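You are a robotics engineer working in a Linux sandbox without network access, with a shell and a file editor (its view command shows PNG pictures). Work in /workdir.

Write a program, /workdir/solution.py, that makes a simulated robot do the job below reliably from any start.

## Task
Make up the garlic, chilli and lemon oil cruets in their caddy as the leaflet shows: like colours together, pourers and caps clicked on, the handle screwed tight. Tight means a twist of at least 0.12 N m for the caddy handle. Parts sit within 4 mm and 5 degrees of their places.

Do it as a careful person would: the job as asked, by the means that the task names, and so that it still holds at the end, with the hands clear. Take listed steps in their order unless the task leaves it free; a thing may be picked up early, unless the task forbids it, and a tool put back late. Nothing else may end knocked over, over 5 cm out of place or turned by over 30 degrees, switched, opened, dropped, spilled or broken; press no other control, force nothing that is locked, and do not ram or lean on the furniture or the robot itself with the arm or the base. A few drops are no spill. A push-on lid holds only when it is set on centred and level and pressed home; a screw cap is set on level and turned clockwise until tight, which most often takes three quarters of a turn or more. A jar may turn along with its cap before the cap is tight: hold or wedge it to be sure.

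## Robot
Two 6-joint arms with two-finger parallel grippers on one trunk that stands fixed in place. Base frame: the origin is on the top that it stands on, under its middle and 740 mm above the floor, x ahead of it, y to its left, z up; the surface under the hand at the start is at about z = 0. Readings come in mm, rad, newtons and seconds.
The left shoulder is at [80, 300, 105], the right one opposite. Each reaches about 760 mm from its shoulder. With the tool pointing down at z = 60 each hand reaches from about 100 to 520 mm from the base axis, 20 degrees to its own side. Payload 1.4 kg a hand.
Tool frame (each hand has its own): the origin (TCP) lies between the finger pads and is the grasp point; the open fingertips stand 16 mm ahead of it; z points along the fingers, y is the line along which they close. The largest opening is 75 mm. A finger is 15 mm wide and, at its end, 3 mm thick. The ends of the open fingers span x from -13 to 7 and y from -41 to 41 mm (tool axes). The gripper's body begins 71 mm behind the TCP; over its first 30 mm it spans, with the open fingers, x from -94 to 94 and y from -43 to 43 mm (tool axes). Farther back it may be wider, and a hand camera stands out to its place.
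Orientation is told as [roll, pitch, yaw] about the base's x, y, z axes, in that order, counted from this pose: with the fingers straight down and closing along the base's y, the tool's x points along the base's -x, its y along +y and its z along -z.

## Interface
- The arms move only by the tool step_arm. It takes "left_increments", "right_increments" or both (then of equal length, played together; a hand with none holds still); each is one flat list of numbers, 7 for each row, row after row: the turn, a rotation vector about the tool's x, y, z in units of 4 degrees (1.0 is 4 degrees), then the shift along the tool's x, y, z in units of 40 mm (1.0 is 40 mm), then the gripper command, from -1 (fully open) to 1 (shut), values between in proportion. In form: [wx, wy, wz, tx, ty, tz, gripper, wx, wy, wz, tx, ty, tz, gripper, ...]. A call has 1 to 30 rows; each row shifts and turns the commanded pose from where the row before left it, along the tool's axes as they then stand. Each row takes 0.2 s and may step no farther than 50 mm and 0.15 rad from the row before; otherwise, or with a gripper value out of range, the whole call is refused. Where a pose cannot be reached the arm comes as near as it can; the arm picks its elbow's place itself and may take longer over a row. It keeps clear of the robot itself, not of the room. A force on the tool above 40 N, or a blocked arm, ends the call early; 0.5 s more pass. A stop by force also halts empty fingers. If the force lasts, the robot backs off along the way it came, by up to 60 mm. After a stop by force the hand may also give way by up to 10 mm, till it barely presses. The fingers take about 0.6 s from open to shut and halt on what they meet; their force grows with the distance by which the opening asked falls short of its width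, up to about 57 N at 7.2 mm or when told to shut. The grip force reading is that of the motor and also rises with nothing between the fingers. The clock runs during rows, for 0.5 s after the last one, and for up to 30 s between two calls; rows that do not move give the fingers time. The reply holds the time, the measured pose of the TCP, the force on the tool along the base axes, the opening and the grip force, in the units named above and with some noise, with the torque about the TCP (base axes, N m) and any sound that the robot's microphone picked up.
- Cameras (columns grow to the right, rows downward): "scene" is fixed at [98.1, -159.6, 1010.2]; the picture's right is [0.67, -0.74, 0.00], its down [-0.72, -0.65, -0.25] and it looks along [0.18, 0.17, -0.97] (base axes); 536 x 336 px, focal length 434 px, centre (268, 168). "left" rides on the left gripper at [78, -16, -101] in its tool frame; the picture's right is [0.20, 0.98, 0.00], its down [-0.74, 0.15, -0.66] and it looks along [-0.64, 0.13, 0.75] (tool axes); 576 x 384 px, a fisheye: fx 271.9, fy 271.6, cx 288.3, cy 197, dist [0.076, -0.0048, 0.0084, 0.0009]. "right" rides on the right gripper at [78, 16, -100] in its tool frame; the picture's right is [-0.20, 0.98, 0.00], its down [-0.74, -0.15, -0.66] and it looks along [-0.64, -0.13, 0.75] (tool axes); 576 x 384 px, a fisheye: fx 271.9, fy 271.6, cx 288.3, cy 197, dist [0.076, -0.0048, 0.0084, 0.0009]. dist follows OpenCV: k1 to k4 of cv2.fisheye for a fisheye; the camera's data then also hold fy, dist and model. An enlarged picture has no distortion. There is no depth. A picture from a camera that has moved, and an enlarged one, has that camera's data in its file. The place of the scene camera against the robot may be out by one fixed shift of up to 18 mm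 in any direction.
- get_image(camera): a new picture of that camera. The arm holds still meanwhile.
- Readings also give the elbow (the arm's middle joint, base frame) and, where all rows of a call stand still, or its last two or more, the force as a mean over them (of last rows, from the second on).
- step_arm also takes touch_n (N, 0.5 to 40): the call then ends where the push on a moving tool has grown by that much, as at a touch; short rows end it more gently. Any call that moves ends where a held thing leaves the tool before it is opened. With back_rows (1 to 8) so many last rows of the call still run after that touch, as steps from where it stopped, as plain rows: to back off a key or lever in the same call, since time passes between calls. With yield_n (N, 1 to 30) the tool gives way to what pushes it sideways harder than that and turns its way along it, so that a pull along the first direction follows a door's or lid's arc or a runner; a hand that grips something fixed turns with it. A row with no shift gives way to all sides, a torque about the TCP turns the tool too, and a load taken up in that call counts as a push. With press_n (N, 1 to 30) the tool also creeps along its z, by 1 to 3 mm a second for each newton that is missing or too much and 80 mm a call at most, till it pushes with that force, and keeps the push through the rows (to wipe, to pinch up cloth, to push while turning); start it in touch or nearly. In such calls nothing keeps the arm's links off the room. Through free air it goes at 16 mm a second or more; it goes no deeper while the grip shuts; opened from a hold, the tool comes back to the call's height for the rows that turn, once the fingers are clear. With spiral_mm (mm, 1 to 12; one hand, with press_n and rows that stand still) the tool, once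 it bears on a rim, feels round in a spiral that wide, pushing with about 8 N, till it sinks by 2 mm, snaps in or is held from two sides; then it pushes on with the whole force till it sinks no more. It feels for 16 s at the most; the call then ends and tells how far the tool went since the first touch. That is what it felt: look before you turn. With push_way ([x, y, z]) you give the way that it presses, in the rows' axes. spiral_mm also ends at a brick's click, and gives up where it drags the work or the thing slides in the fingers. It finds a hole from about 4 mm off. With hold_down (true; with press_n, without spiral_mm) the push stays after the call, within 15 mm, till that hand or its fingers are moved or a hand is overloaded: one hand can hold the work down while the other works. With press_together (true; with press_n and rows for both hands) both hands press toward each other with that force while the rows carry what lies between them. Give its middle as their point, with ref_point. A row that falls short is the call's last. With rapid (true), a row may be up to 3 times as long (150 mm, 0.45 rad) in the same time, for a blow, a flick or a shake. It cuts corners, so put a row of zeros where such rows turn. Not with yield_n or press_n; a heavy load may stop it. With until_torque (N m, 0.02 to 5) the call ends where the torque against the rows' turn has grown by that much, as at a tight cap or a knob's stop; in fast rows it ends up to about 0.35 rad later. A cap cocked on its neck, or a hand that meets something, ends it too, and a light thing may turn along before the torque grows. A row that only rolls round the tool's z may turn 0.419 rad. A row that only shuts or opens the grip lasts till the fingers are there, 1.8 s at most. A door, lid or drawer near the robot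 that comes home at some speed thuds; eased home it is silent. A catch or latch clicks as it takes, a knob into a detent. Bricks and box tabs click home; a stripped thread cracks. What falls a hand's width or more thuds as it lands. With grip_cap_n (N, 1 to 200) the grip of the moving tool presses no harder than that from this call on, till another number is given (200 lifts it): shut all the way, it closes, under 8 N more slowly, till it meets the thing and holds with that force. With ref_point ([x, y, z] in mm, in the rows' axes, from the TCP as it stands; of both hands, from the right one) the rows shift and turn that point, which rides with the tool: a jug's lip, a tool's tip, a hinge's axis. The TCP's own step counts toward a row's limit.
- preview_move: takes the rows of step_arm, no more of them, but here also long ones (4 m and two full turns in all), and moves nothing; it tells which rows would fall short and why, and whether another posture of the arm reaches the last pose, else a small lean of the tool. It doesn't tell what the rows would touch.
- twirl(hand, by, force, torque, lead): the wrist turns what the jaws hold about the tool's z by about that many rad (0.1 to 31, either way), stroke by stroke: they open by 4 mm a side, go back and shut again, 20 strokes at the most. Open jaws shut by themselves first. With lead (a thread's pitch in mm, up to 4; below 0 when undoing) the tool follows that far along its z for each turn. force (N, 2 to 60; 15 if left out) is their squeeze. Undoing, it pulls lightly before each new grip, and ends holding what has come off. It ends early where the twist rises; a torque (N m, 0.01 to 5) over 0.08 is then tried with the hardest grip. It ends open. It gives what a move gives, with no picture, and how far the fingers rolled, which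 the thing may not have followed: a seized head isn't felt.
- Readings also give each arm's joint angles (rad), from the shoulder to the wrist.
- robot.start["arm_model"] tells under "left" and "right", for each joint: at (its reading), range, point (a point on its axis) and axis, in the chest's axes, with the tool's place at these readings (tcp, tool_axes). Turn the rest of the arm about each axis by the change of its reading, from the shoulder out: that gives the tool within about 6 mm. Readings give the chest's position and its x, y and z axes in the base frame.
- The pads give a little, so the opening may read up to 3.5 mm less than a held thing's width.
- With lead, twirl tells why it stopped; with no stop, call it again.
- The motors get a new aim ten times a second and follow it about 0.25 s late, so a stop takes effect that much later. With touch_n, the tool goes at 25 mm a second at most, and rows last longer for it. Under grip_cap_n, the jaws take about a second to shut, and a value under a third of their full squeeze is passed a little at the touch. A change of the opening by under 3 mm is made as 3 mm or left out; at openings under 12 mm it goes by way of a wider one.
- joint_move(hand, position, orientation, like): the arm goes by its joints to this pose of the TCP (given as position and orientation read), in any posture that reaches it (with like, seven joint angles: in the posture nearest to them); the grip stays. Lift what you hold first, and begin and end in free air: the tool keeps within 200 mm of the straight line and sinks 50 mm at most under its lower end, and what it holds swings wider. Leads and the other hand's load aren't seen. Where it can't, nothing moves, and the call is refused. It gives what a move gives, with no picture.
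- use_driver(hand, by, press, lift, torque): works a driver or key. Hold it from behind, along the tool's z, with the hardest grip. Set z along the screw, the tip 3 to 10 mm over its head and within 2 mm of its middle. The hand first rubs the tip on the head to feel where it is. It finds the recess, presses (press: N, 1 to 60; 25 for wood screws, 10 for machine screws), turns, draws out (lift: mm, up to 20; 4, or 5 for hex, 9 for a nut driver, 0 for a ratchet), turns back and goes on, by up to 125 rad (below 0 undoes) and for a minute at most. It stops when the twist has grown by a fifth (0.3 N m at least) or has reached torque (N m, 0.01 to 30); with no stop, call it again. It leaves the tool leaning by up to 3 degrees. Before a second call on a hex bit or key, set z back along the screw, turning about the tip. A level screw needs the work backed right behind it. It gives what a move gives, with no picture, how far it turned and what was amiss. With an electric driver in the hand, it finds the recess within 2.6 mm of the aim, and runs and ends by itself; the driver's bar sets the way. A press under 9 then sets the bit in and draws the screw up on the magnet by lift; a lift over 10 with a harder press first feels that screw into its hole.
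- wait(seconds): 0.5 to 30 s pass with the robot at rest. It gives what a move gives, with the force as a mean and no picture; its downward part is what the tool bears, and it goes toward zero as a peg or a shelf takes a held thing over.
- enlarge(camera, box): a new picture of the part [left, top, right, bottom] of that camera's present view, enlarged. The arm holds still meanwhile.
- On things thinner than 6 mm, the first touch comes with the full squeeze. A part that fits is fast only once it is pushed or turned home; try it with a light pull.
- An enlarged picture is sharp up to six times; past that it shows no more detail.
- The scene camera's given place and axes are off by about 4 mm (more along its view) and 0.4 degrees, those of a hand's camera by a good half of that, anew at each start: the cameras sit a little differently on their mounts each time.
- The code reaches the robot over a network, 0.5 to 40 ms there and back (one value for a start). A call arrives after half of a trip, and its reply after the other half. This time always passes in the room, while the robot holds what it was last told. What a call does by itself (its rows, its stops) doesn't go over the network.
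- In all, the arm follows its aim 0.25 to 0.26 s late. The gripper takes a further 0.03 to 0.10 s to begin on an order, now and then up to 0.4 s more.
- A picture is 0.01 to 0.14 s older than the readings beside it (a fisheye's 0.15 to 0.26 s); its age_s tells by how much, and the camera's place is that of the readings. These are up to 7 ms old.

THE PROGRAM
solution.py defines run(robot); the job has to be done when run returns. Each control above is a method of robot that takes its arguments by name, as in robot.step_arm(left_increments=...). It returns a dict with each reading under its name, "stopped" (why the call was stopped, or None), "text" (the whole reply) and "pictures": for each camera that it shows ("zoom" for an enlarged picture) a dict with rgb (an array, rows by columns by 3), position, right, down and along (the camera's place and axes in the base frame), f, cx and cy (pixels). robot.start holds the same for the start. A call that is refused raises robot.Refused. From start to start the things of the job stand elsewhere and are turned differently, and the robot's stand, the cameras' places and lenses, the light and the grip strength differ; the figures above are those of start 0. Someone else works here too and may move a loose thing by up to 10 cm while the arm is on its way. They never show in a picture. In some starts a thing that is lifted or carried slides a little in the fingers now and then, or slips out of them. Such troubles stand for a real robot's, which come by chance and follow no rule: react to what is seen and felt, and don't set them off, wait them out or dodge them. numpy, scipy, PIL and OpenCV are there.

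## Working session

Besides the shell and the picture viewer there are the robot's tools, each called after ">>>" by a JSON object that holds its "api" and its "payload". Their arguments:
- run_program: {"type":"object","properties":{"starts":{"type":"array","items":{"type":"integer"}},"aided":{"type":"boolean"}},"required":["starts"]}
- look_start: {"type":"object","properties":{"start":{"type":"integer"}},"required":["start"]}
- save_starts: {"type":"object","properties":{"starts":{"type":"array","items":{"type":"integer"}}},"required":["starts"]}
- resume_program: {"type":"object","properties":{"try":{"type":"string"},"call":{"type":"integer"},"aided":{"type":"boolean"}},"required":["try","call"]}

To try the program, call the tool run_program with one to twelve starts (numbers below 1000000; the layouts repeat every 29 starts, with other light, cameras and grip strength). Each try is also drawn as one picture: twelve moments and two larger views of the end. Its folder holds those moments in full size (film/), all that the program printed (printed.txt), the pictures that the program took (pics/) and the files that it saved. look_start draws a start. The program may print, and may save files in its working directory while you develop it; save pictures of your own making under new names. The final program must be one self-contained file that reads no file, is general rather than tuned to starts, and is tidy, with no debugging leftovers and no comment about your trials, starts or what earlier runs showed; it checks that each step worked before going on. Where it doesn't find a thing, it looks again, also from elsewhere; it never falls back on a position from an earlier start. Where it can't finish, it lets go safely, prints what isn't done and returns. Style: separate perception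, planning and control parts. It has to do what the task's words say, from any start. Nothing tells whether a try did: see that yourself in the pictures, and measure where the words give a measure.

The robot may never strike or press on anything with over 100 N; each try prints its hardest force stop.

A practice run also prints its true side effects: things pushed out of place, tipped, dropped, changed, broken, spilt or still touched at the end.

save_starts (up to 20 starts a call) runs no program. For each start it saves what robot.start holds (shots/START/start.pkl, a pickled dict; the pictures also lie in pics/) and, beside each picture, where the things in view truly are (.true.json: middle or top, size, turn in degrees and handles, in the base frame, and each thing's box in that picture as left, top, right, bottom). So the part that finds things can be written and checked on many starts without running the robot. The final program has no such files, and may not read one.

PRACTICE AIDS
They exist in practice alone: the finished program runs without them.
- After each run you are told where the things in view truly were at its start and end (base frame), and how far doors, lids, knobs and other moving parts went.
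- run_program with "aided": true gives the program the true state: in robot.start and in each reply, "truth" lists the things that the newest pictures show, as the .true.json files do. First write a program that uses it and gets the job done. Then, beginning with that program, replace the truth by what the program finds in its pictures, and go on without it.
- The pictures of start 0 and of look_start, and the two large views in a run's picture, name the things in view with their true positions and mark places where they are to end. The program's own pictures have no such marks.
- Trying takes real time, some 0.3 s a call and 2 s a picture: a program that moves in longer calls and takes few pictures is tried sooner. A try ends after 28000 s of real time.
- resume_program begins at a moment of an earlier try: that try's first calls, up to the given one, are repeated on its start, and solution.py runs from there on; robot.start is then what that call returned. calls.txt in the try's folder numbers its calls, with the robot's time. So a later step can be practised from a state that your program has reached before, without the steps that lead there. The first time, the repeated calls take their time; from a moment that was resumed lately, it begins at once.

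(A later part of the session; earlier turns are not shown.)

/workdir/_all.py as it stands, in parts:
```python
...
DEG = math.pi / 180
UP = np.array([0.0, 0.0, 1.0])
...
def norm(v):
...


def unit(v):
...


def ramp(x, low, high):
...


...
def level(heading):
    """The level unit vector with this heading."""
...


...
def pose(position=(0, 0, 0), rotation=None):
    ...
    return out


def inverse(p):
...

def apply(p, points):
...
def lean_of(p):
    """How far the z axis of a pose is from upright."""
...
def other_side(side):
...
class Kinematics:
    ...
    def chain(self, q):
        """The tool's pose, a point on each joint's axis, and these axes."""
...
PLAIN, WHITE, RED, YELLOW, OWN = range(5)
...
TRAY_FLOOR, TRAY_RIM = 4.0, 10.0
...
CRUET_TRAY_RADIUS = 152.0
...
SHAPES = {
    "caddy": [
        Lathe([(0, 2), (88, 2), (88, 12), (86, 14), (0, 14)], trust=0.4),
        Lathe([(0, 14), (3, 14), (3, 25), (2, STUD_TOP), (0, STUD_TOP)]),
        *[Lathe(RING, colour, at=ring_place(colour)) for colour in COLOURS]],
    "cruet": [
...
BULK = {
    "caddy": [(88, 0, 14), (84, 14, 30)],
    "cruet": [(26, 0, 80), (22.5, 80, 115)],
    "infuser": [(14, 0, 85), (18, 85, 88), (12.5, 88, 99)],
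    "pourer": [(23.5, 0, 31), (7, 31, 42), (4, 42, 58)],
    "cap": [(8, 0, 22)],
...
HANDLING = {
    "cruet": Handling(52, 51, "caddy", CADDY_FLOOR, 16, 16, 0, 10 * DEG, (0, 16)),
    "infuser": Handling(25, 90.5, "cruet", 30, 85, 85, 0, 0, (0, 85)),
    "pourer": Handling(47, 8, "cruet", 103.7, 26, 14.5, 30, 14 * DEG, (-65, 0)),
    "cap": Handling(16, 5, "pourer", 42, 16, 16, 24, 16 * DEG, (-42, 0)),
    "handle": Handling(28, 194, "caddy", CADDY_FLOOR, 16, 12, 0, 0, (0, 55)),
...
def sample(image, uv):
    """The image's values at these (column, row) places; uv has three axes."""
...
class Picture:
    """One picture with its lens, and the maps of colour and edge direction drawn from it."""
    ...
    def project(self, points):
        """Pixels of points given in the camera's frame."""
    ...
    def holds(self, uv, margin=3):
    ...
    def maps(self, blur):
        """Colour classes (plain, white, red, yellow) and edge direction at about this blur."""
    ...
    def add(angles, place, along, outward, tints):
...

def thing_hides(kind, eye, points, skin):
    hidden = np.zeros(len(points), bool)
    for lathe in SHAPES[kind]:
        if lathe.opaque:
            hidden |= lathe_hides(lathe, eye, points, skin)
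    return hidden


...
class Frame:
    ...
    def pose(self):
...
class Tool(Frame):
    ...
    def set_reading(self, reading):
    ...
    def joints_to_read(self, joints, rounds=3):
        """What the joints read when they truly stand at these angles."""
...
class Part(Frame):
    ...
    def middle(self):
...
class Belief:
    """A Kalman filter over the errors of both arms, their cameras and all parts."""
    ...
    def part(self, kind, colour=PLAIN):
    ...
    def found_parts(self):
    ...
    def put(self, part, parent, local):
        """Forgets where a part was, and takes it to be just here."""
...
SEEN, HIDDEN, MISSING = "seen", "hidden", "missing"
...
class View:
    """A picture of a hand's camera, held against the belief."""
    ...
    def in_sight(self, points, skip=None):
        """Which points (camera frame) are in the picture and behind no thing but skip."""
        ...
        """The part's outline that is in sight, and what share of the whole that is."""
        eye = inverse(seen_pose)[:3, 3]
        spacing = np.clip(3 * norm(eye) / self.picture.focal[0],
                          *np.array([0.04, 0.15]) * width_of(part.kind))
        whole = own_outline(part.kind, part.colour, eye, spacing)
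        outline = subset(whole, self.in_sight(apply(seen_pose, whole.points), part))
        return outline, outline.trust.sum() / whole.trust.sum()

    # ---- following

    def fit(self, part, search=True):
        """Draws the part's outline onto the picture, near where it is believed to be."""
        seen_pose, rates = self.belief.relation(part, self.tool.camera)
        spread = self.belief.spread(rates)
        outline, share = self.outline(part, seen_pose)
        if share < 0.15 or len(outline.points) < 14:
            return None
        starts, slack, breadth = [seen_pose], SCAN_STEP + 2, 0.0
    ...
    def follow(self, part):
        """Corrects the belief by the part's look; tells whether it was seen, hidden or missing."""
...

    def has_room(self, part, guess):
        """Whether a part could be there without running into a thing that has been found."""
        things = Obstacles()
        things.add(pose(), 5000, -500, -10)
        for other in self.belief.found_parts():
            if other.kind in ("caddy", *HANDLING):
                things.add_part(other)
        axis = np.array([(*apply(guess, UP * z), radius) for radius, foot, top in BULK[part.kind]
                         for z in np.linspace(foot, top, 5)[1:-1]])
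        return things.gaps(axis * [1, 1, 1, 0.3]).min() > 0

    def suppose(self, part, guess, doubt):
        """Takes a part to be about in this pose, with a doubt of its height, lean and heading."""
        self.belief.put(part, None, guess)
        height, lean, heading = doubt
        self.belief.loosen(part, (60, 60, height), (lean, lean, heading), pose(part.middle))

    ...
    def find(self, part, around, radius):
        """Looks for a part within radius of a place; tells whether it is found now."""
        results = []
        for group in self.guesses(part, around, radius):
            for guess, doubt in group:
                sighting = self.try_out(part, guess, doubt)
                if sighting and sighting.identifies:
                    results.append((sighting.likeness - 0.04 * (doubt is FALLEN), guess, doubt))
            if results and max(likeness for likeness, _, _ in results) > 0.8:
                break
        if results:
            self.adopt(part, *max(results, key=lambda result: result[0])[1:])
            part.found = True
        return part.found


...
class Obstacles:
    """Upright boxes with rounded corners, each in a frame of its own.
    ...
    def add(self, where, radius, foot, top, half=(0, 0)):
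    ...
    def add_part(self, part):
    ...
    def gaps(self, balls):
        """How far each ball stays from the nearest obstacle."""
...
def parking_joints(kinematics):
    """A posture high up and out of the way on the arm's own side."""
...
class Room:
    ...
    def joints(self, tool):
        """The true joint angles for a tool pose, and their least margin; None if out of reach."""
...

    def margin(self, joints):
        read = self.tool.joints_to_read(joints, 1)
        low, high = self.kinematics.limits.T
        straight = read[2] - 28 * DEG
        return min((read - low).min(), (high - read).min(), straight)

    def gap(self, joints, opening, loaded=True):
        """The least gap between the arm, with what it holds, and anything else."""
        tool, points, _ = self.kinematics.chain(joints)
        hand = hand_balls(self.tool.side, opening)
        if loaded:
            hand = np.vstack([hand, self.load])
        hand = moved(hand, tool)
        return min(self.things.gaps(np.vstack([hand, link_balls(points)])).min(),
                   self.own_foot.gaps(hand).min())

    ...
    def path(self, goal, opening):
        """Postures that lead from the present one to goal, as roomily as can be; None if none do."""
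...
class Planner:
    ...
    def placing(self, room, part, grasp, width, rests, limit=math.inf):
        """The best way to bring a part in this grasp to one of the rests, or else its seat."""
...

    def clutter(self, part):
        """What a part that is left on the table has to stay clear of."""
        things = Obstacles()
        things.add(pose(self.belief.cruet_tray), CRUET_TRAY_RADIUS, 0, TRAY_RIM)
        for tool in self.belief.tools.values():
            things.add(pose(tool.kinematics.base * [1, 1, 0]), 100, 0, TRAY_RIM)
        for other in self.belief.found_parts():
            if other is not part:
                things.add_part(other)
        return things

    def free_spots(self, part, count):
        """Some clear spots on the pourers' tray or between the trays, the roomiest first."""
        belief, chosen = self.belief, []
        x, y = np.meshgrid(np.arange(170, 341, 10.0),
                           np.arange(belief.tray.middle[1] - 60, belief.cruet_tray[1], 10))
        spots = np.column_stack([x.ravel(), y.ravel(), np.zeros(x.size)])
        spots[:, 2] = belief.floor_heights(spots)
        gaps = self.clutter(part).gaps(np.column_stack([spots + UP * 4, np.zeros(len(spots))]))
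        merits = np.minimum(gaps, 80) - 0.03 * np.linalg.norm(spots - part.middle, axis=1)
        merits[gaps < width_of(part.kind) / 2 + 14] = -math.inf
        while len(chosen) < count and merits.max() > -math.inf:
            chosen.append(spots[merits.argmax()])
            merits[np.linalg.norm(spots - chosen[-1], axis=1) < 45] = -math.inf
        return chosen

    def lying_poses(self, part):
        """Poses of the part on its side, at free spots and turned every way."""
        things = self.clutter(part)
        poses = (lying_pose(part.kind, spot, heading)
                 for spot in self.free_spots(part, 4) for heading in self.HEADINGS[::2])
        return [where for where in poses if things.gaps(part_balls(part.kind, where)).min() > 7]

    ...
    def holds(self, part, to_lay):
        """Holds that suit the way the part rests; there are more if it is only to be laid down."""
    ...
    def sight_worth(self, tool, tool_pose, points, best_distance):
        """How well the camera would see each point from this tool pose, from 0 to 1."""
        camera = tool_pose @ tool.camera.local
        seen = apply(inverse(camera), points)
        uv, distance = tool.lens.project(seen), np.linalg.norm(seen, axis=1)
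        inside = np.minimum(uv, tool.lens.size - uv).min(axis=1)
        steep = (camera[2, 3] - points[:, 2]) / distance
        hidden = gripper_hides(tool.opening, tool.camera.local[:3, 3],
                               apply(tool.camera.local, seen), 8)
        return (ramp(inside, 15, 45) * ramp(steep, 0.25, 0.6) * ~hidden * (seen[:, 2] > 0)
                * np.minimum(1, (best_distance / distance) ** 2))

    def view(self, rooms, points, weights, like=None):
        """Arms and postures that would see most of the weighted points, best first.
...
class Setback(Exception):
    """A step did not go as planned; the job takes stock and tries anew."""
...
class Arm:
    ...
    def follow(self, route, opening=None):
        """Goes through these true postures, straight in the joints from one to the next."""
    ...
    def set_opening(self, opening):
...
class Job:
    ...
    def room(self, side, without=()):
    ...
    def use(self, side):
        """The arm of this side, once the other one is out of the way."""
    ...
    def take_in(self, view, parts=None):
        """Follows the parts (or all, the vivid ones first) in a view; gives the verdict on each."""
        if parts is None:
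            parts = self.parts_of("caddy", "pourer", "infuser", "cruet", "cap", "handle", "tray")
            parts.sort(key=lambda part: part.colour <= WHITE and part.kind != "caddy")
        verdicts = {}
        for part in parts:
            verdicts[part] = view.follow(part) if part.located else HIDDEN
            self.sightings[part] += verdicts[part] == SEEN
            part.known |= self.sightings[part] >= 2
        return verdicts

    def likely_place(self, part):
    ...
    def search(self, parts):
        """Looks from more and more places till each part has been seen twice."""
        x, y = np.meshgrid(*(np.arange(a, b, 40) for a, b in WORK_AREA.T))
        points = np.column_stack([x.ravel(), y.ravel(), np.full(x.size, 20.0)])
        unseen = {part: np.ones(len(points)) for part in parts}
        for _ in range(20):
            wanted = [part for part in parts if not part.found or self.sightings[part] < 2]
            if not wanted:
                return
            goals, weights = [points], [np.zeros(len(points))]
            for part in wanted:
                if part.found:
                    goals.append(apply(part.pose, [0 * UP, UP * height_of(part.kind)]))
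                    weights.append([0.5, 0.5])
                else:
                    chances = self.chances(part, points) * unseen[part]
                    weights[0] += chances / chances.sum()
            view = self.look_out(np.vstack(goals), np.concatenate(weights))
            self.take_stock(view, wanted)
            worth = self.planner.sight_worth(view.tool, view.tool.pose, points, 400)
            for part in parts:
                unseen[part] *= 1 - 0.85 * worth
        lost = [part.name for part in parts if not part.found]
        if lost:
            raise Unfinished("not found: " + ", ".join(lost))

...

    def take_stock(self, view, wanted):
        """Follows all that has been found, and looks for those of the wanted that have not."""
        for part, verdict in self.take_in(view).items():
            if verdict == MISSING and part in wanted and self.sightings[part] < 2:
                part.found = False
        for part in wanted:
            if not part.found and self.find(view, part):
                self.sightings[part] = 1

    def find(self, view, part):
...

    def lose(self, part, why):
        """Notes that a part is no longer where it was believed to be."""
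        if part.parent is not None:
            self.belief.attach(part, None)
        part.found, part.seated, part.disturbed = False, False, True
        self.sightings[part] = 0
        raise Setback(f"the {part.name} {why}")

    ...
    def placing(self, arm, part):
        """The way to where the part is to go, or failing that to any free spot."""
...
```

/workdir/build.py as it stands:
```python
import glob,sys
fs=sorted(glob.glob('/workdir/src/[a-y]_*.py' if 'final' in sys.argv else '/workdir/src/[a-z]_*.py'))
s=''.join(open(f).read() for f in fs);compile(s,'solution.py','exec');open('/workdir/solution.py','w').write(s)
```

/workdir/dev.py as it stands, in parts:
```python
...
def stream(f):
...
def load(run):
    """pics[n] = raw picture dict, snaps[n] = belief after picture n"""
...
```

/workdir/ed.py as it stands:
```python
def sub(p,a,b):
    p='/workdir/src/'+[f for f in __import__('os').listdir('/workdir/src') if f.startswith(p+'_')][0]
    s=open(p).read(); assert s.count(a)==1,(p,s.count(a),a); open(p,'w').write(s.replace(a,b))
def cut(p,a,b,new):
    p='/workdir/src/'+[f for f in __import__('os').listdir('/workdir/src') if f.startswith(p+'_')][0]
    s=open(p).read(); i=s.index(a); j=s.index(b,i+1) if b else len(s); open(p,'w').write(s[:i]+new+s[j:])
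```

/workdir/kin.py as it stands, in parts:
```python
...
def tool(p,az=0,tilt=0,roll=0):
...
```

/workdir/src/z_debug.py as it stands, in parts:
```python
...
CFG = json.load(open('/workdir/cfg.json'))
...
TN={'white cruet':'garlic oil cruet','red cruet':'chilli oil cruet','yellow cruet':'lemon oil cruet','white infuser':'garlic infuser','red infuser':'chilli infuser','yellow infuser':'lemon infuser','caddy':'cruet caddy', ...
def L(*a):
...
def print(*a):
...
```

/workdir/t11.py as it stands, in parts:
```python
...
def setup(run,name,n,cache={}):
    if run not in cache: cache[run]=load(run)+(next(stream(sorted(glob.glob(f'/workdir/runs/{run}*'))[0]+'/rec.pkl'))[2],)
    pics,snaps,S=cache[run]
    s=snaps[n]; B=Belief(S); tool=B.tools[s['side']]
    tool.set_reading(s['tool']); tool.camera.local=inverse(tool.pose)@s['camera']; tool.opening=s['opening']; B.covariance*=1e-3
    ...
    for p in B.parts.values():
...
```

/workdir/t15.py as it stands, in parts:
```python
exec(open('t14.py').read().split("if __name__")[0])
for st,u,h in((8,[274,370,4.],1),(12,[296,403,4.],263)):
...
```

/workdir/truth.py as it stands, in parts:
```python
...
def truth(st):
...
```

```bash
cd /workdir && cat > e7.py <<'EOF'
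from ed import *
cut('e','    def margin(self','    def gap(self','''    def margin(self, joints):
        """How far the joints are from their limits; only a close call is reckoned in full."""
        low, high = self.kinematics.limits.T
        for rounds in (0, 1):
            read = self.tool.joints_to_read(joints, rounds)
            margin = min((read - low).min(), (high - read).min(), read[2] - 28 * DEG)
            if not -2 * DEG < margin < 10 * DEG:
                break
        return margin

''')
EOF
python3 e7.py; sed -i 's/split("if __name__")/split("\\nif __"+"name__")/' t1[2-5].py; python3 t15.py | cut -c1-600
```

```text
caddy [287.  92.  15.] ctray [275.5 342.    0. ] tray [ 270. -155.    5.] spots [[240.0, -125.0], [240.0, -175.0], [170.0, 165.0], [170.0, 15.0], [210.0, -215.0], [270.0, -215.0], [270.0, -85.0], [210.0, -85.0]]
0
[]
None
caddy [305. 142.  15.] ctray [331.25 376.75   0.  ] tray [ 317.02 -102.87    5.  ] spots [[290.0, -72.86600331672864], [290.0, -132.86600331672864], [170.0, 67.13399668327136], [170.0, 187.13399668327136], [200.0, 227.13399668327136], [170.0, 117.13399668327136], [250.0, -42.86600331672864], [320.0, -32.86600331672864]]
2
[]
Pick(cost=np.float64(0.09586378506098514), side='left', grasp=array([[ -0.23,  -0.  ,   0.97,  -9.1 ],
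       [  0.  ,  -1.  ,  -0.  ,   0.  ],
       [  0.97,   0.  ,   0.23, 168.84],
       [  0.  ,   0.  ,   0.  ,   1.  ]]), width=8, opening=24, gap=3.0, rise=45.0, rests=[Rest(cost=0, pose=array([[  0.  ,  -1.  ,   0.  , 170.  ],
       [  0.03,   0.  ,   1.  , -42.83],
       [ -1.  ,   0.  ,   0.03,   9.15],
       [  0.  ,   0.  ,   0.  ,   1.  ]])), Rest(cost=0, pose=array([[ -0.  ,   1.  ,  -0.  , 170.  ],
       [ -0.03,  -0.  ,  -1.  , 177.1 ],
       [ -1.  ,   0.  ,   0.03,   9.15],
       [  0.  ,   0.  ,   0.  ,   1.  ]]))], end=array([[  0.  ,   1.  ,   0.  , 170.  ],
       [  0.97,  -0.  ,   0.26, 125.72],
       [  0.26,   0.  ,  -0.97,  67.55],
       [  0.  ,   0.  ,   0.  ,   1.  ]]))
```

```bash
cd /workdir && cat > e8.py <<'EOF'
from ed import *
cut('e','    def clutter','    def free_spots','''    def clutter(self, part):
        """What a part left on the table has to stay clear of; the handle may lie across a rim."""
        things, rims = Obstacles(), part.kind != "handle"
        if rims:
            things.add(pose(self.belief.cruet_tray), CRUET_TRAY_RADIUS, 0, TRAY_RIM)
        for tool in self.belief.tools.values():
            things.add(pose(tool.kinematics.base * [1, 1, 0]), 100, 0, TRAY_RIM)
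        for other in self.belief.found_parts():
            if other is not part and (rims or other.kind != "tray"):
                things.add_part(other)
        return things

''')
sub('e','"""Some clear spots on the pourers\' tray or between the trays, the roomiest first."""','"""Some clear spots between the middles of the trays, the roomiest first."""')
sub('e','self.free_spots(part, 4) for','self.free_spots(part, 6) for')
EOF
python3 e8.py; (timeout 400 python3 t14.py "range(0,29,2)" handle 90 1 > /tmp/o1.txt 2>&1 &) ;  timeout 100 python3 t14.py "range(1,29,7)" cap 180 1; timeout 100 python3 t14.py "range(1,29,7)" cruet 90 1;timeout 100 python3 t14.py "range(1,29,7)" infuser 50 1;  timeout 100 python3 t14.py "range(1,29,7)" infuser 180 1; cat /tmp/o1.txt
```

```text
1 yellow cap [ 254. -155.    4.] h15 gap 38: r-135/w16/c2(27s)>l90 l-45/w16/c2(3s)>l0 l20/w16/c0(1s)
8 yellow cap [ 225. -336.    0.] h328 gap 54: r-135/w16/c3(28s)>l90 l-45/w16/c3(5s)>l6 l20/w16/c0(1s)
15 yellow cap [ 313. -118.    4.] h196 gap 45: r135/w16/c4(29s)>l90 l-40/w16/c2(4s)>l0 l20/w16/c0(1s)
1 yellow cruet [274. 464.   4.] h6 gap 40: NONE
8 red cruet [303. 316.   4.] h218 gap 14: l-65/w52/c1(1s)
15 yellow cruet [248. 378.   4.] h294 gap 109: l55/w52/c0(0s)
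22 yellow cruet [282.  20.   4.] h12 gap 52: l-90/w52/c2(2s)>l90 r-65/w52/c1(2s)
1 yellow infuser [384. -76.   4.] h6 gap 3: r65/w25/c1(0s)
8 red infuser [312. -78.   4.] h309 gap 1: r65/w25/c2(1s)
15 red infuser [381.  16.   0.] h241 gap 7: l50/w25/c2(1s)
22 white infuser [ 396. -539.    0.] h140 gap 10: r-40/w25/c1(4s)>l87 r60/w25/c3(1s)
1 yellow infuser [ 433. -137.    4.] h336 gap 3: r135/w28/c1(5s)>l87 r65/w25/c2(1s)
8 red infuser [387. -86.   0.] h45 gap 3: r135/w28/c7T(18s)>l87 l55/w25/c3(1s)
15 white infuser [ 400. -154.    4.] h138 gap 1: r135/w28/c1(10s)>l87 l50/w25/c2(1s)
22 yellow infuser [ 354. -460.    4.] h247 gap 11: r135/w28/c2(8s)>l87 r65/w25/c2(2s)
0 handle [407. 413.   4.] h328 gap 2: l89/w8/c0(4s)>l89 l45/w28/c0(2s)
2 handle [396. 424.   0.] h196 gap 3: l-89/w8/c0(9s)>l89 l45/w28/c0(1s)
4 handle [328. 407.   4.] h1 gap 10: l89/w8/c0(5s)>l89 l55/w28/c0(2s)
6 handle [290. 413.   4.] h263 gap 79: l65/w28/c2(1s)
8 handle [350. 445.   0.] h10 gap 26: l89/w8/c0(4s)>l89 l65/w28/c0(1s)
10 handle [453. 323.   0.] h233 gap 50: l-89/w8/c0(6s)>l89 l50/w28/c0(6s)
12 handle [360. 392.   4.] h234 gap 5: l-65/w28/c3(2s)
14 handle [306. 373.   4.] h49 gap 11: l74/w8/c0(6s)>l89 l65/w28/c0(2s)
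16 handle [365. 433.   4.] h112 gap 9: l65/w28/c1(7s)
18 handle [469. 283.   4.] h116 gap 9: l55/w28/c6(5s)
20 handle [450. 472.   0.] h141 gap 49: l45/w28/c1(3s)
22 handle [370. 209.   0.] h224 gap 40: l60/w28/c0(7s)
24 handle [466. 494.   0.] h283 gap 75: l65/w28/c1(1s)
26 handle [283. 332.   4.] h21 gap 3: l74/w8/c0(8s)>l89 l60/w28/c0(1s)
28 handle [366. 233.   4.] h19 gap 44: l89/w8/c0(6s)>l89 r60/w28/c0(1s)
```

```bash
cd /workdir && cat > exp_drop.py <<'EOF'
# practice harness: lets parts fall, to exercise the recovery
_DROPPED = set(); _carry = Job.carry
def _drop_carry(job, part):
    if part.name in _DROPPED or not any(k in part.name for k in CFG.get('drops', [])): return _carry(job, part)
    _DROPPED.add(part.name); arm = job.use(part.parent.side)
    rng = np.random.default_rng(int(abs(part.middle[0]) * 1000) + CFG.get('seed', 0))
    far = rng.uniform(*CFG.get('far', [0, 110]))
    goal = job.room(arm.side).joints(job.placing(arm, part).way[-1])[0]
    route = job.room(arm.side).path(goal, arm.tool.opening); chain = arm.tool.kinematics.chain
    q = arm.tool.joints; pts = []; gone = 0
    for b in route:
        a = q; 
        for s in np.linspace(0, 1, 41)[1:]:
            n = a + s * (b - a); gone += norm(chain(n)[0][:3, 3] - chain(q)[0][:3, 3]); q = n
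            if gone > far: break
        pts.append(q)
        if gone > far: break
    arm.follow(pts); asked = arm.asked
    L('DROP', part.name, 'from', part.pose[:3, 3].round(), 'lean %.0f' % (lean_of(part.pose) / DEG))
    arm.set_opening(min(75, part.grip + 14)); arm.set_opening(asked)
    raise Setback('test drop of the ' + part.name)
Job.carry = _drop_carry
EOF
cp exp_drop.py exp.py; echo '{"drops":["red cruet","infuser","pourer","cap","handle"]}' > cfg.json; python3 build.py; cp -r src src_bak6
```

```text
(no output)
```

>>> {"api": "run_program", "payload": {"starts": [3,6], "aided": true}}

```text
start 3: the program ran to its end; ended at 178 s after 57 calls; force stops 0; side effects: none; picture: runs/025_start3/film.png
truly, at the start (base frame, mm): cruet caddy middle [336.0, 141.0, 15.0], turned -76.0 degrees; garlic oil cruet middle [258.0, 337.0, 62.0], turned -90.0 degrees; garlic infuser middle [390.0, -180.0, 54.0], turned -90.0 degrees; chilli oil cruet middle [370.0, 337.0, 62.0], turned -90.0 degrees; chilli infuser middle [390.0, -30.0, 54.0], turned -90.0 degrees; lemon oil cruet middle [280.0, 435.0, 62.0], turned -90.0 degrees; lemon infuser middle [390.0, -105.0, 54.0], turned -90.0 degrees; white pourer middle [312.0, -105.0, 33.0], turned -90.0 degrees; white spout cap middle [246.0, -35.0, 15.0], turned -90.0 degrees; red pourer middle [312.0, -183.0, 33.0], turned -90.0 degrees; red spout cap middle [246.0, -105.0, 15.0], turned -90.0 degrees; yellow pourer middle [312.0, -27.0, 33.0], turned -90.0 degrees; yellow spout cap middle [223.0, -180.0, 12.0], turned -144.0 degrees; caddy handle middle [385.0, 435.0, 114.0], turned -90.0 degrees; cruet tray middle [320.0, 385.0, 13.0], turned -90.0 degrees; leaflet middle [583.0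, -192.0, 133.0], turned -93.0 degrees
truly, at the end (base frame, mm): cruet caddy middle [336.0, 141.0, 15.0], turned -76.0 degrees; garlic oil cruet middle [258.0, 337.0, 62.0], turned -90.0 degrees; garlic infuser middle [390.0, -180.0, 54.0], turned -90.0 degrees; chilli oil cruet middle [370.0, 337.0, 62.0], turned -90.0 degrees; chilli infuser middle [390.0, -30.0, 54.0], turned -90.0 degrees; lemon oil cruet middle [280.0, 435.0, 62.0], turned -90.0 degrees; lemon infuser middle [390.0, -105.0, 54.0], turned -90.0 degrees; white pourer middle [312.0, -105.0, 33.0], turned -90.0 degrees; white spout cap middle [246.0, -35.0, 15.0], turned -90.0 degrees; red pourer middle [312.0, -183.0, 33.0], turned -90.0 degrees; red spout cap middle [246.0, -105.0, 15.0], turned -90.0 degrees; yellow pourer middle [312.0, -27.0, 33.0], turned -90.0 degrees; yellow spout cap middle [223.0, -180.0, 12.0], turned -144.0 degrees; caddy handle middle [385.0, 435.0, 114.0], turned -90.0 degrees; cruet tray middle [320.0, 385.0, 13.0], turned -90.0 degrees; dishcloth middle [114.0, -603.0, 13.0], its own corners [[255.0, -570.0, 1.0], [194.0, -715.0, 1.0], [-2.0, -598.0, 1.0], [50.0, -442.0, 1.0]], 41% lying open
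Stopped, since not found: caddy, yellow cruet. Not done: white cruet, red cruet, yellow cruet, white infuser, red infuser, yellow infuser, white pourer, red pourer, yellow pourer, white cap, red cap, yellow cap, handle
calls 57 pics 20 cpu 62

start 6: the program ran to its end; ended at 188 s after 52 calls; force stops 0; side effects: none; picture: runs/025_start6/film.png
truly, at the start (base frame, mm): cruet caddy middle [301.0, 136.0, 15.0], turned 179.0 degrees; garlic oil cruet middle [259.0, 337.0, 62.0], turned -95.0 degrees; garlic infuser middle [390.0, -180.0, 54.0], turned -90.0 degrees; chilli oil cruet middle [371.0, 326.0, 62.0], turned -95.0 degrees; chilli infuser middle [390.0, -30.0, 54.0], turned -90.0 degrees; lemon oil cruet middle [290.0, 432.0, 62.0], turned -95.0 degrees; lemon infuser middle [390.0, -105.0, 54.0], turned -90.0 degrees; white pourer middle [312.0, -105.0, 33.0], turned -90.0 degrees; white spout cap middle [246.0, -35.0, 15.0], turned -90.0 degrees; red pourer middle [312.0, -183.0, 33.0], turned -90.0 degrees; red spout cap middle [246.0, -105.0, 15.0], turned -90.0 degrees; yellow pourer middle [312.0, -27.0, 33.0], turned -90.0 degrees; yellow spout cap middle [270.0, -263.0, 7.0], turned -102.0 degrees; caddy handle middle [395.0, 423.0, 114.0], turned -95.0 degrees; cruet tray middle [326.0, 379.0, 13.0], turned -95.0 degrees; leaflet middle [582.0, -182.0, 133.0], turned -83.0 degrees
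truly, at the end (base frame, mm): cruet caddy middle [301.0, 136.0, 15.0], turned 179.0 degrees; garlic oil cruet middle [259.0, 337.0, 62.0], turned -95.0 degrees; garlic infuser middle [390.0, -180.0, 54.0], turned -90.0 degrees; chilli oil cruet middle [371.0, 326.0, 62.0], turned -95.0 degrees; chilli infuser middle [390.0, -30.0, 54.0], turned -90.0 degrees; lemon oil cruet middle [290.0, 432.0, 62.0], turned -95.0 degrees; lemon infuser middle [390.0, -105.0, 54.0], turned -90.0 degrees; white pourer middle [312.0, -105.0, 33.0], turned -90.0 degrees; white spout cap middle [246.0, -35.0, 15.0], turned -90.0 degrees; red pourer middle [312.0, -183.0, 33.0], turned -90.0 degrees; yellow pourer middle [312.0, -27.0, 33.0], turned -90.0 degrees; yellow spout cap middle [270.0, -263.0, 7.0], turned -102.0 degrees; caddy handle middle [395.0, 423.0, 114.0], turned -95.0 degrees; cruet tray middle [326.0, 379.0, 13.0], turned -95.0 degrees; dishcloth middle [114.0, -603.0, 13.0], its own corners [[255.0, -570.0, 1.0], [194.0, -715.0, 1.0], [-2.0, -598.0, 1.0], [50.0, -442.0, 1.0]], 41% lying open; basket middle [420.0, -605.0, 20.0], turned -90.0 degrees
Stopped, since not found: caddy. Not done: white cruet, red cruet, yellow cruet, white infuser, red infuser, yellow infuser, white pourer, red pourer, yellow pourer, white cap, red cap, yellow cap, handle
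calls 52 pics 20 cpu 72
```

```bash
cd /workdir && cat > e9.py <<'EOF'
from ed import *
cut('d','    def has_room','    def suppose','''    def has_room(self, part, guess):
        """Whether a part could be there without running into a thing that has been found."""
        things = Obstacles()
        things.add(pose(), 55, 0, 1000)
        for other in self.belief.found_parts():
            if other.kind in ("caddy", *HANDLING):
                things.add_part(other)
        core = np.array([(*apply(guess, UP * z), 0.3 * radius) for radius, foot, top in BULK[part.kind]
                         for z in np.linspace(foot, top, 5)[1:-1]])
        return things.gaps(core).min() > 0

''')
EOF
python3 e9.py; grep -n "yellow cruet" runs/025_start3/log.txt | cut -c1-190 | head -20; ls runs | tail -12
```

```text
14:    FIND yellow cruet False m0.38 t0.8 s0 v0.72 b0.0; m0.27 t0.4 s0 v0.75 b0.0; 
31:    FIND yellow cruet False m0.33 t0.2 s0 v0.79 b0.0; 
47:    FIND yellow cruet False m0.40 t0.7 s0 v1.00 b0.0; m0.26 t0.3 s0 v1.00 b0.0; m0.38 t0.4 s0 v1.00 b0.0; 
61:    FIND yellow cruet False m0.29 t0.2 s0 v1.00 b0.0; m0.39 t0.5 s0 v1.00 b0.0; m0.32 t0.4 s0 v1.00 b0.0; 
74:    FIND yellow cruet False m0.32 t0.1 s0 v0.60 b0.0; 
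92:    FIND yellow cruet False m0.33 t0.4 s0 v1.00 b0.0; m0.35 t0.4 s0 v1.00 b0.0; m0.22 t0.3 s0 v1.00 b0.0; 
112:    FIND yellow cruet False m0.54 t0.1 s0 v0.99 b0.0; 
135:    FIND yellow cruet False m0.28 t0.3 s0 v0.83 b0.0; m0.58 t0.0 s0 v0.68 b0.0; m0.22 t0.3 s0 v0.64 b0.0; 
146:    FIND yellow cruet False m0.38 t0.7 s0 v0.94 b0.0; m0.40 t0.5 s0 v0.92 b0.0; m0.27 t0.1 s0 v0.52 b0.0; 
165:    FIND yellow cruet False m0.32 t0.5 s0 v0.37 b0.0; 
175:    FIND yellow cruet False m0.26 t0.1 s0 v0.89 b0.0; 
196:    FIND yellow cruet False m0.48 t0.6 s0 v0.89 b0.0; 
197:PRINT #56 Stopped, since not found: caddy, yellow cruet. Not done: white cruet, red cruet, yellow cruet, white infuser, red infuser, yellow infuser, white pourer, red pourer, yellow pour
023_start2
023_start22
023_start30
023_start5
024_start2
024_start22
024_start28
024_start30
024_start5
024_start9
025_start3
025_start6
```

```bash
cd /workdir && cat > t16.py <<'EOF'
# offline: replay the survey's finding on logged views.  t16.py run npics
exec(open('t11.py').read().split("\nif __"+"name__")[0])
run=sys.argv[1]; st=int(run.split('start')[1]); T=truth(st%29 if st>68 else st)
pics,snaps=load(run); S=next(stream(sorted(glob.glob(f'/workdir/runs/{run}*'))[0]+'/rec.pkl'))[2]
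for n in range(1,int(sys.argv[2])+1):
    if n not in snaps: continue
    s=snaps[n]; B=Belief(S); tool=B.tools[s['side']]
    tool.set_reading(s['tool']); tool.camera.local=inverse(tool.pose)@s['camera']; tool.opening=s['opening']; B.covariance*=1e-2
    o=B.tools[other_side(s['side'])]; o.set_reading(o.kinematics.chain(parking_joints(o.kinematics))[0])
    v=View(B,tool,Picture(pics[n],s['wood'])); out=[]; t0=time.time()
    for k in ("caddy", "pourer", "infuser", "cruet", "cap", "handle"):
        for p in B.parts.values():
            if p.kind!=k: continue
            c=np.array(T[TN[p.name]]['centre']); u=v.picture.project(apply(inverse(s['camera']),[c]))
            if v.find(p,c*[1,1,0]+[60,0,0],330): e=norm((p.middle-c)[:2]); out.append('%s%s:%.0f%s'%(p.name[0],k[:3],e,'!!' if e>35 else ''))
            elif v.picture.holds(u,20)[0] and v.in_sight(apply(inverse(s['camera']),[c]))[0]: out.append('%s%s:-'%(p.name[0],k[:3]))
    print(run,n,s['side'][0],'%.0fs'%(time.time()-t0),' '.join(out),flush=True)
EOF
(python3 t16.py 025_start6 6 > /tmp/o1.txt 2>&1 &) ; python3 t16.py 025_start3 8; cat /tmp/o1.txt
```

```text
025_start3 1 l 7s wpou:7 rpou:6 ypou:6 winf:8 rinf:7 yinf:7 wcap:5 rcap:4 ycap:5
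025_start3 2 l 12s wpou:16 rpou:15 ypou:15 winf:17 rinf:17 yinf:17 wcru:236!! wcap:8 rcap:14 ycap:11
025_start3 3 l 7s ccad:12 wpou:11 rpou:11 ypou:11 winf:12 rinf:12 yinf:- wcap:10 rcap:10 ycap:15
025_start3 4 l 6s ccad:11 wpou:11 rpou:11 ypou:11 winf:13 rinf:12 yinf:12 wcru:11 rcru:12 wcap:9 rcap:10 ycap:13
025_start3 5 l 6s wcru:100!! rcru:- ycru:- wcap:310!! hhan:3
025_start3 6 l 5s ycru:- hhan:8
025_start3 7 l 8s wcru:4 rcru:8 ycru:- wcap:319!! hhan:-
025_start3 8 l 7s ccad:8 wpou:10 rpou:10 ypou:9 rinf:10 rcru:8 wcap:8 rcap:9 ycap:9
025_start6 1 l 11s wpou:11 rpou:11 ypou:10 winf:15 rinf:13 yinf:14 wcap:6 rcap:8 ycap:21
025_start6 2 l 12s ccad:11 wpou:13 rpou:13 ypou:10 winf:15 rinf:13 yinf:13 wcap:3 rcap:9 ycap:21
025_start6 3 l 6s ccad:4 wpou:3 rpou:3 ypou:3 winf:4 rinf:3 yinf:4 wcap:3 rcap:3 ycap:21
025_start6 4 l 5s ccad:2 wpou:1 rpou:1 ypou:2 winf:2 rinf:1 yinf:1 wcru:5 rcru:4 ycru:6 wcap:2 rcap:1 hhan:9
025_start6 5 l 5s wcru:- rcru:- ycru:- hhan:8
025_start6 6 l 4s rcru:3 ycru:- hhan:6
```

```bash
cd /workdir && python3 mont.py /tmp/a.png 2 0.85 runs/025_start3/ov/005.jpg runs/025_start3/ov/006.jpg runs/025_start3/ov/007.jpg runs/025_start3/ov/010.jpg
```

```text
(no output)
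```

View /tmp/a.png

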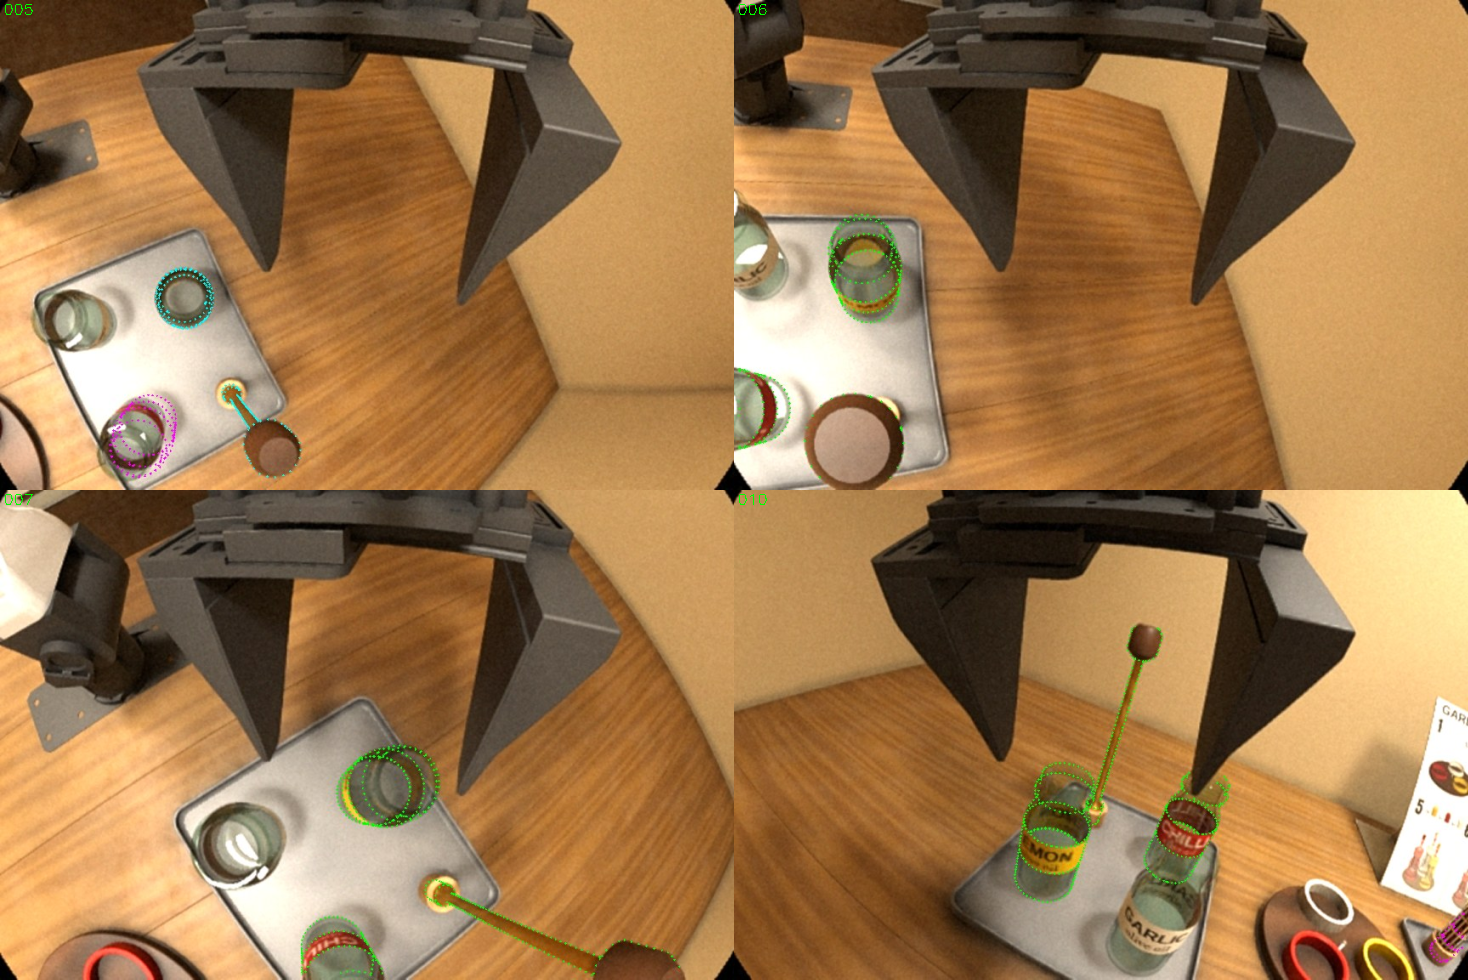

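```bash
cd /workdir && cat > e10.py <<'EOF'
from ed import *
sub('b','''def thing_hides(kind''','''def coloured_faces(kind):
    """Points spread over the coloured faces of a thing, with their normals and shares of area."""
    lathe, rows = SHAPES[kind][0], []
    for corner, run, tint in zip(lathe.profile, np.diff(lathe.profile, axis=0), lathe.tints):
        for share, angle in itertools.product((0.3, 0.7), np.arange(0, 360, 15) * DEG):
            (radius, height), (out, up) = corner + share * run, unit(run[::-1] * [1, -1])
            rows.append((*radius * level(angle) + UP * height, *out * level(angle) + UP * up,
                         (tint == OWN) * radius * norm(run)))
    rows = np.array(rows)
    return rows[:, :3], rows[:, 3:6], rows[:, 6] / rows[:, 6].sum()


def thing_hides(kind''')
sub('d','''    # ---- following
''','''    def colour_shown(self, part, seen_pose):
        """The colour of a part with this pose; PLAIN if too little of that faces the camera."""
        if part.colour == PLAIN:
            return PLAIN
        points, normals, areas = coloured_faces(part.kind)
        eye, seen = inverse(seen_pose)[:3, 3], apply(seen_pose, points)
        areas = areas * ((unit(eye - points) * normals).sum(axis=1) > 0.4)
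        areas *= self.in_sight(seen, part) & ~thing_hides(part.kind, eye, points, 1.5)
        if areas.sum() < 0.08:
            return PLAIN
        tints = areas @ sample(self.picture.maps(0.7)[0], self.picture.project(seen)[None])[0]
        vivid = max((RED, YELLOW), key=lambda colour: tints[colour])
        self.dbg = tints / areas.sum(), areas.sum()
        return vivid if tints[vivid] > 0.35 * areas.sum() else WHITE

    # ---- following
''')
EOF
python3 e10.py; cat > t17.py <<'EOF'
exec(open('t11.py').read().split("\nif __"+"name__")[0])
import collections
out=collections.defaultdict(list)
for run in sys.argv[1:]:
    pics,snaps=load(run); S=next(stream(sorted(glob.glob(f'/workdir/runs/{run}*'))[0]+'/rec.pkl'))[2]; B=Belief(S)
    for n in sorted(snaps):
        s=snaps[n]; tool=B.tools[s['side']]
        tool.set_reading(s['tool']); tool.camera.local=inverse(tool.pose)@s['camera']; tool.opening=s['opening']
        o=B.tools[other_side(s['side'])]; o.set_reading(o.kinematics.chain(parking_joints(o.kinematics))[0])
        for p in B.parts.values():
            p.found=p.name in s['parts']
            if p.found: B.put(p,None,s['parts'][p.name])
        v=View(B,tool,Picture(pics[n],s['wood']))
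        for p in B.found_parts():
            if p.colour and p.kind in HANDLING:
                c=v.colour_shown(p,inverse(tool.camera.pose)@p.pose)
                if c: out[p.name].append((*v.dbg[0][1:],v.dbg[1],n,int(run.split('start')[1])))
for k in sorted(out):
    a=np.array(out[k]); own=['white','red','yellow'].index(k.split()[0]); riv=np.max([a[:,j] for j in (1,2) if j!=own],axis=0)
    print('%-15s n=%d own pct1,5,50 %s rival pct50,95,99,100 %s'%(k,len(a),np.percentile(a[:,own],[1,5,50]),np.percentile(riv,[50,95,99,100])),'worst',a[riv.argmax(),3:], a[a[:,own].argmin(),3:])
EOF
python3 t17.py 024_start2 024_start5 024_start9 024_start28 024_start30 025_start6
```

```text
red cap         n=197 own pct1,5,50 [0.34 0.73 0.99] rival pct50,95,99,100 [0. 0. 0. 0.] worst [  0.25 100.     2.  ] [  0.24 151.     2.  ]
red cruet       n=183 own pct1,5,50 [0.39 0.47 0.76] rival pct50,95,99,100 [0.   0.   0.01 0.01] worst [ 0.25 18.   30.  ] [  0.19 146.     2.  ]
red infuser     n=148 own pct1,5,50 [0.49 0.61 0.97] rival pct50,95,99,100 [0. 0. 0. 0.] worst [ 0.12 19.   30.  ] [ 0.13 18.   30.  ]
red pourer      n=222 own pct1,5,50 [0.35 0.77 0.99] rival pct50,95,99,100 [0.   0.   0.   0.01] worst [  0.22 151.     2.  ] [ 0.17 21.    2.  ]
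white cap       n=191 own pct1,5,50 [0.   0.05 0.62] rival pct50,95,99,100 [0.   0.01 0.64 0.64] worst [ 0.25 45.    5.  ] [ 0.22 95.    2.  ]
white cruet     n=214 own pct1,5,50 [0.   0.02 0.36] rival pct50,95,99,100 [0.   0.04 0.19 0.22] worst [ 0.29 33.    5.  ] [ 0.25 26.    9.  ]
white infuser   n=136 own pct1,5,50 [0.01 0.07 0.57] rival pct50,95,99,100 [0.   0.   0.   0.06] worst [ 0.14 28.    5.  ] [ 0.13 39.    9.  ]
white pourer    n=238 own pct1,5,50 [0.06 0.2  0.59] rival pct50,95,99,100 [0.   0.05 0.46 0.72] worst [ 0.18 20.    2.  ] [ 0.29 69.    2.  ]
yellow cap      n=235 own pct1,5,50 [0.53 0.66 0.96] rival pct50,95,99,100 [0.   0.   0.01 0.08] worst [ 0.23 26.   30.  ] [ 0.09 59.   30.  ]
yellow cruet    n=272 own pct1,5,50 [0.39 0.5  0.96] rival pct50,95,99,100 [0.   0.   0.05 0.82] worst [  0.23 150.     2.  ] [  0.23 150.     2.  ]
yellow infuser  n=175 own pct1,5,50 [0.59 0.72 0.99] rival pct50,95,99,100 [0. 0. 0. 0.] worst [0.37 1.   2.  ] [ 0.32 63.   30.  ]
yellow pourer   n=295 own pct1,5,50 [0.76 0.83 0.97] rival pct50,95,99,100 [0. 0. 0. 0.] worst [  0.22 131.    28.  ] [  0.15 145.    30.  ]
```

```bash
cd /workdir && cat > e11.py <<'EOF'
from ed import *
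sub('d','''        self.dbg = tints / areas.sum(), areas.sum()
''','')
sub('d','''    def colour_shown(self, part, seen_pose):
        """The colour of a part with this pose; PLAIN if too little of that faces the camera."""
        if part.colour == PLAIN:
            return PLAIN
''','''    def colour_shown(self, part, seen_pose=None):
        """The colour of what is taken for a part; PLAIN if too little of that faces the camera."""
        if part.colour == PLAIN:
            return PLAIN
        if seen_pose is None:
            seen_pose = inverse(self.tool.camera.pose) @ part.pose
''')
sub('d','''                if sighting and sighting.identifies:
''','''                if (sighting and sighting.identifies
                        and self.colour_shown(part, sighting.fit.pose) == part.colour):
''')
sub('d','vivid if tints[vivid] > 0.35','vivid if tints[vivid] > 0.3')
sub('e','''        return (ramp(inside, 15, 45) * ramp(steep, 0.25, 0.6) * ~hidden * (seen[:, 2] > 0)
''','''        slanting = np.interp(steep, (0.25, 0.6, 0.85, 0.95), (0, 1, 1, 0.3))
        return (ramp(inside, 15, 45) * slanting * ~hidden * (seen[:, 2] > 0)
''')
cut('g','    def take_stock','    def lose','''    def take_stock(self, view, wanted, radius):
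        """Follows all that has been found, and looks for those of the wanted that have not."""
        for part, verdict in self.take_in(view).items():
            if part in wanted and part.found and (
                    verdict == MISSING
                    or verdict == SEEN and view.colour_shown(part) not in (PLAIN, part.colour)):
                part.found = False
        for part in sorted(wanted, key=lambda part: part.colour == WHITE):
            if not part.found and self.find(view, part, radius):
                self.sightings[part] = 1

    def find(self, view, part, radius):
        place = self.likely_place(part)
        if place is None:
            return part.colour > WHITE or part.kind == "caddy") and view.find(part, np.zeros(3), 900)
        return view.find(part, place, radius)

''')
sub('g','return part.colour > WHITE or part.kind == "caddy") and','return (part.colour > WHITE or part.kind == "caddy") and')
sub('g','''        for _ in range(20):
            wanted''','''        for looks in range(20):
            wanted''')
sub('g','self.take_stock(view, wanted)','self.take_stock(view, wanted, 200 + 15 * looks)')
sub('g','''            part.known |= self.sightings[part] >= 2
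''','')
sub('g','''                part.found = False
        for part in sorted''','''                part.found = False
            part.known |= part.found and self.sightings[part] >= 2
        for part in sorted''')
EOF
python3 e11.py; (python3 t16.py 025_start6 5 > /tmp/o1.txt 2>&1 &) ; python3 t16.py 025_start3 7; cat /tmp/o1.txt; grep -n "yellow cap" runs/025_start6/log.txt | cut -c1-200 | head
```

```text
025_start3 1 l 7s wpou:7 rpou:6 ypou:6 winf:8 rinf:7 yinf:7 wcap:5 rcap:4 ycap:5
025_start3 2 l 13s wpou:16 rpou:15 ypou:15 winf:17 rinf:17 yinf:17 wcap:8 rcap:14 ycap:8
025_start3 3 l 8s ccad:12 wpou:11 rpou:11 ypou:11 winf:12 rinf:12 yinf:- wcap:10 rcap:10 ycap:15
025_start3 4 l 8s ccad:11 wpou:11 rpou:11 ypou:11 winf:13 rinf:12 yinf:12 wcru:11 rcru:12 wcap:9 rcap:10 ycap:13
025_start3 5 l 6s wcru:- rcru:- ycru:- wcap:311!! hhan:3
025_start3 6 l 5s ycru:- hhan:8
025_start3 7 l 6s wcru:- ycru:- wcap:320!! hhan:-
025_start6 1 l 12s wpou:11 rpou:11 ypou:10 winf:15 rinf:13 yinf:14 wcap:6 rcap:8 ycap:21
025_start6 2 l 15s ccad:11 wpou:13 rpou:13 ypou:10 winf:15 rinf:13 yinf:13 wcap:3 rcap:9 ycap:21
025_start6 3 l 6s ccad:4 wpou:3 rpou:3 ypou:3 winf:4 rinf:3 yinf:4 wcap:3 rcap:3 ycap:21
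025_start6 4 l 7s ccad:2 wpou:1 rpou:1 ypou:2 winf:2 rinf:1 yinf:1 wcru:5 rcru:4 ycru:6 wcap:2 rcap:1 hhan:9
025_start6 5 l 8s wcru:- rcru:- ycru:- hhan:8
16:    FIND yellow cap True m0.82 t1.0 s0 v1.00 b0.0; m0.80 t1.0 s1 v1.00 b0.0; m0.86 t1.0 s1 v1.00 b0.0; (array([ 274.1, -243.4,   16.9]), 'lean 68')
24:     yellow cap seen m0.76 t1.0 s2 v1.00 b2.9; d [ 4.23 -7.6  -6.04] at [ 280.9 -253.2   10.5] lean 68.2 true [ 270. -263.    7.] 90
40:     yellow cap seen m0.88 t1.0 s1 v1.00 b1.0; d [ 0.04 -0.6  -1.07] at [ 274.3 -261.1    8.9] lean 72.5 true [ 270. -263.    7.] 90
87:     yellow cap seen m0.83 t0.9 s0 v1.00 b0.6; d [-0.23  0.29  0.12] at [ 271.9 -263.8    8.6] lean 73.6 true [ 270. -263.    7.] 90
103:     yellow cap seen m0.54 t1.0 s3 v1.00 b0.9; m0.68 t0.9 s4 v1.00 b4.7; d [ 0.32 -0.85 -0.41] at [ 283.2 -260.8    9.2] lean 77.6 true [ 270. -263.    7.] 90
114:     yellow cap seen m0.50 t1.0 s3 v1.00 b0.8; m0.71 t1.0 s5 v1.00 b4.7; d [-0.91 -3.53 -0.09] at [ 286.6 -260.4   10.2] lean 80.8 true [ 270. -263.    7.] 90
142:     yellow cap seen m0.76 t1.0 s4 v1.00 b1.7; d [ 2.04  1.02 -2.86] at [ 288.3 -258.7    7.7] lean 82.4 true [ 270. -263.    7.] 90
152:     yellow cap seen m0.69 t1.0 s0 v1.00 b0.8; m0.71 t1.0 s0 v1.00 b5.0; d [-0.16 -0.19  0.25] at [ 288.2 -258.8    7.6] lean 83.0 true [ 270. -263.    7.] 90
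192:     yellow cap seen m0.68 t1.0 s0 v1.00 b0.4; m0.78 t1.0 s0 v1.00 b4.9; d [ 1.88 -0.29 -0.3 ] at [ 290.4 -258.1    7.5] lean 82.7 true [ 270. -263.    7.] 90
199:PRINT #51 Stopped, since not found: caddy. Not done: white cruet, red cruet, yellow cruet, white infuser, red infuser, yellow infuser, white pourer, red pourer, yellow pourer, white cap, red cap, 
```

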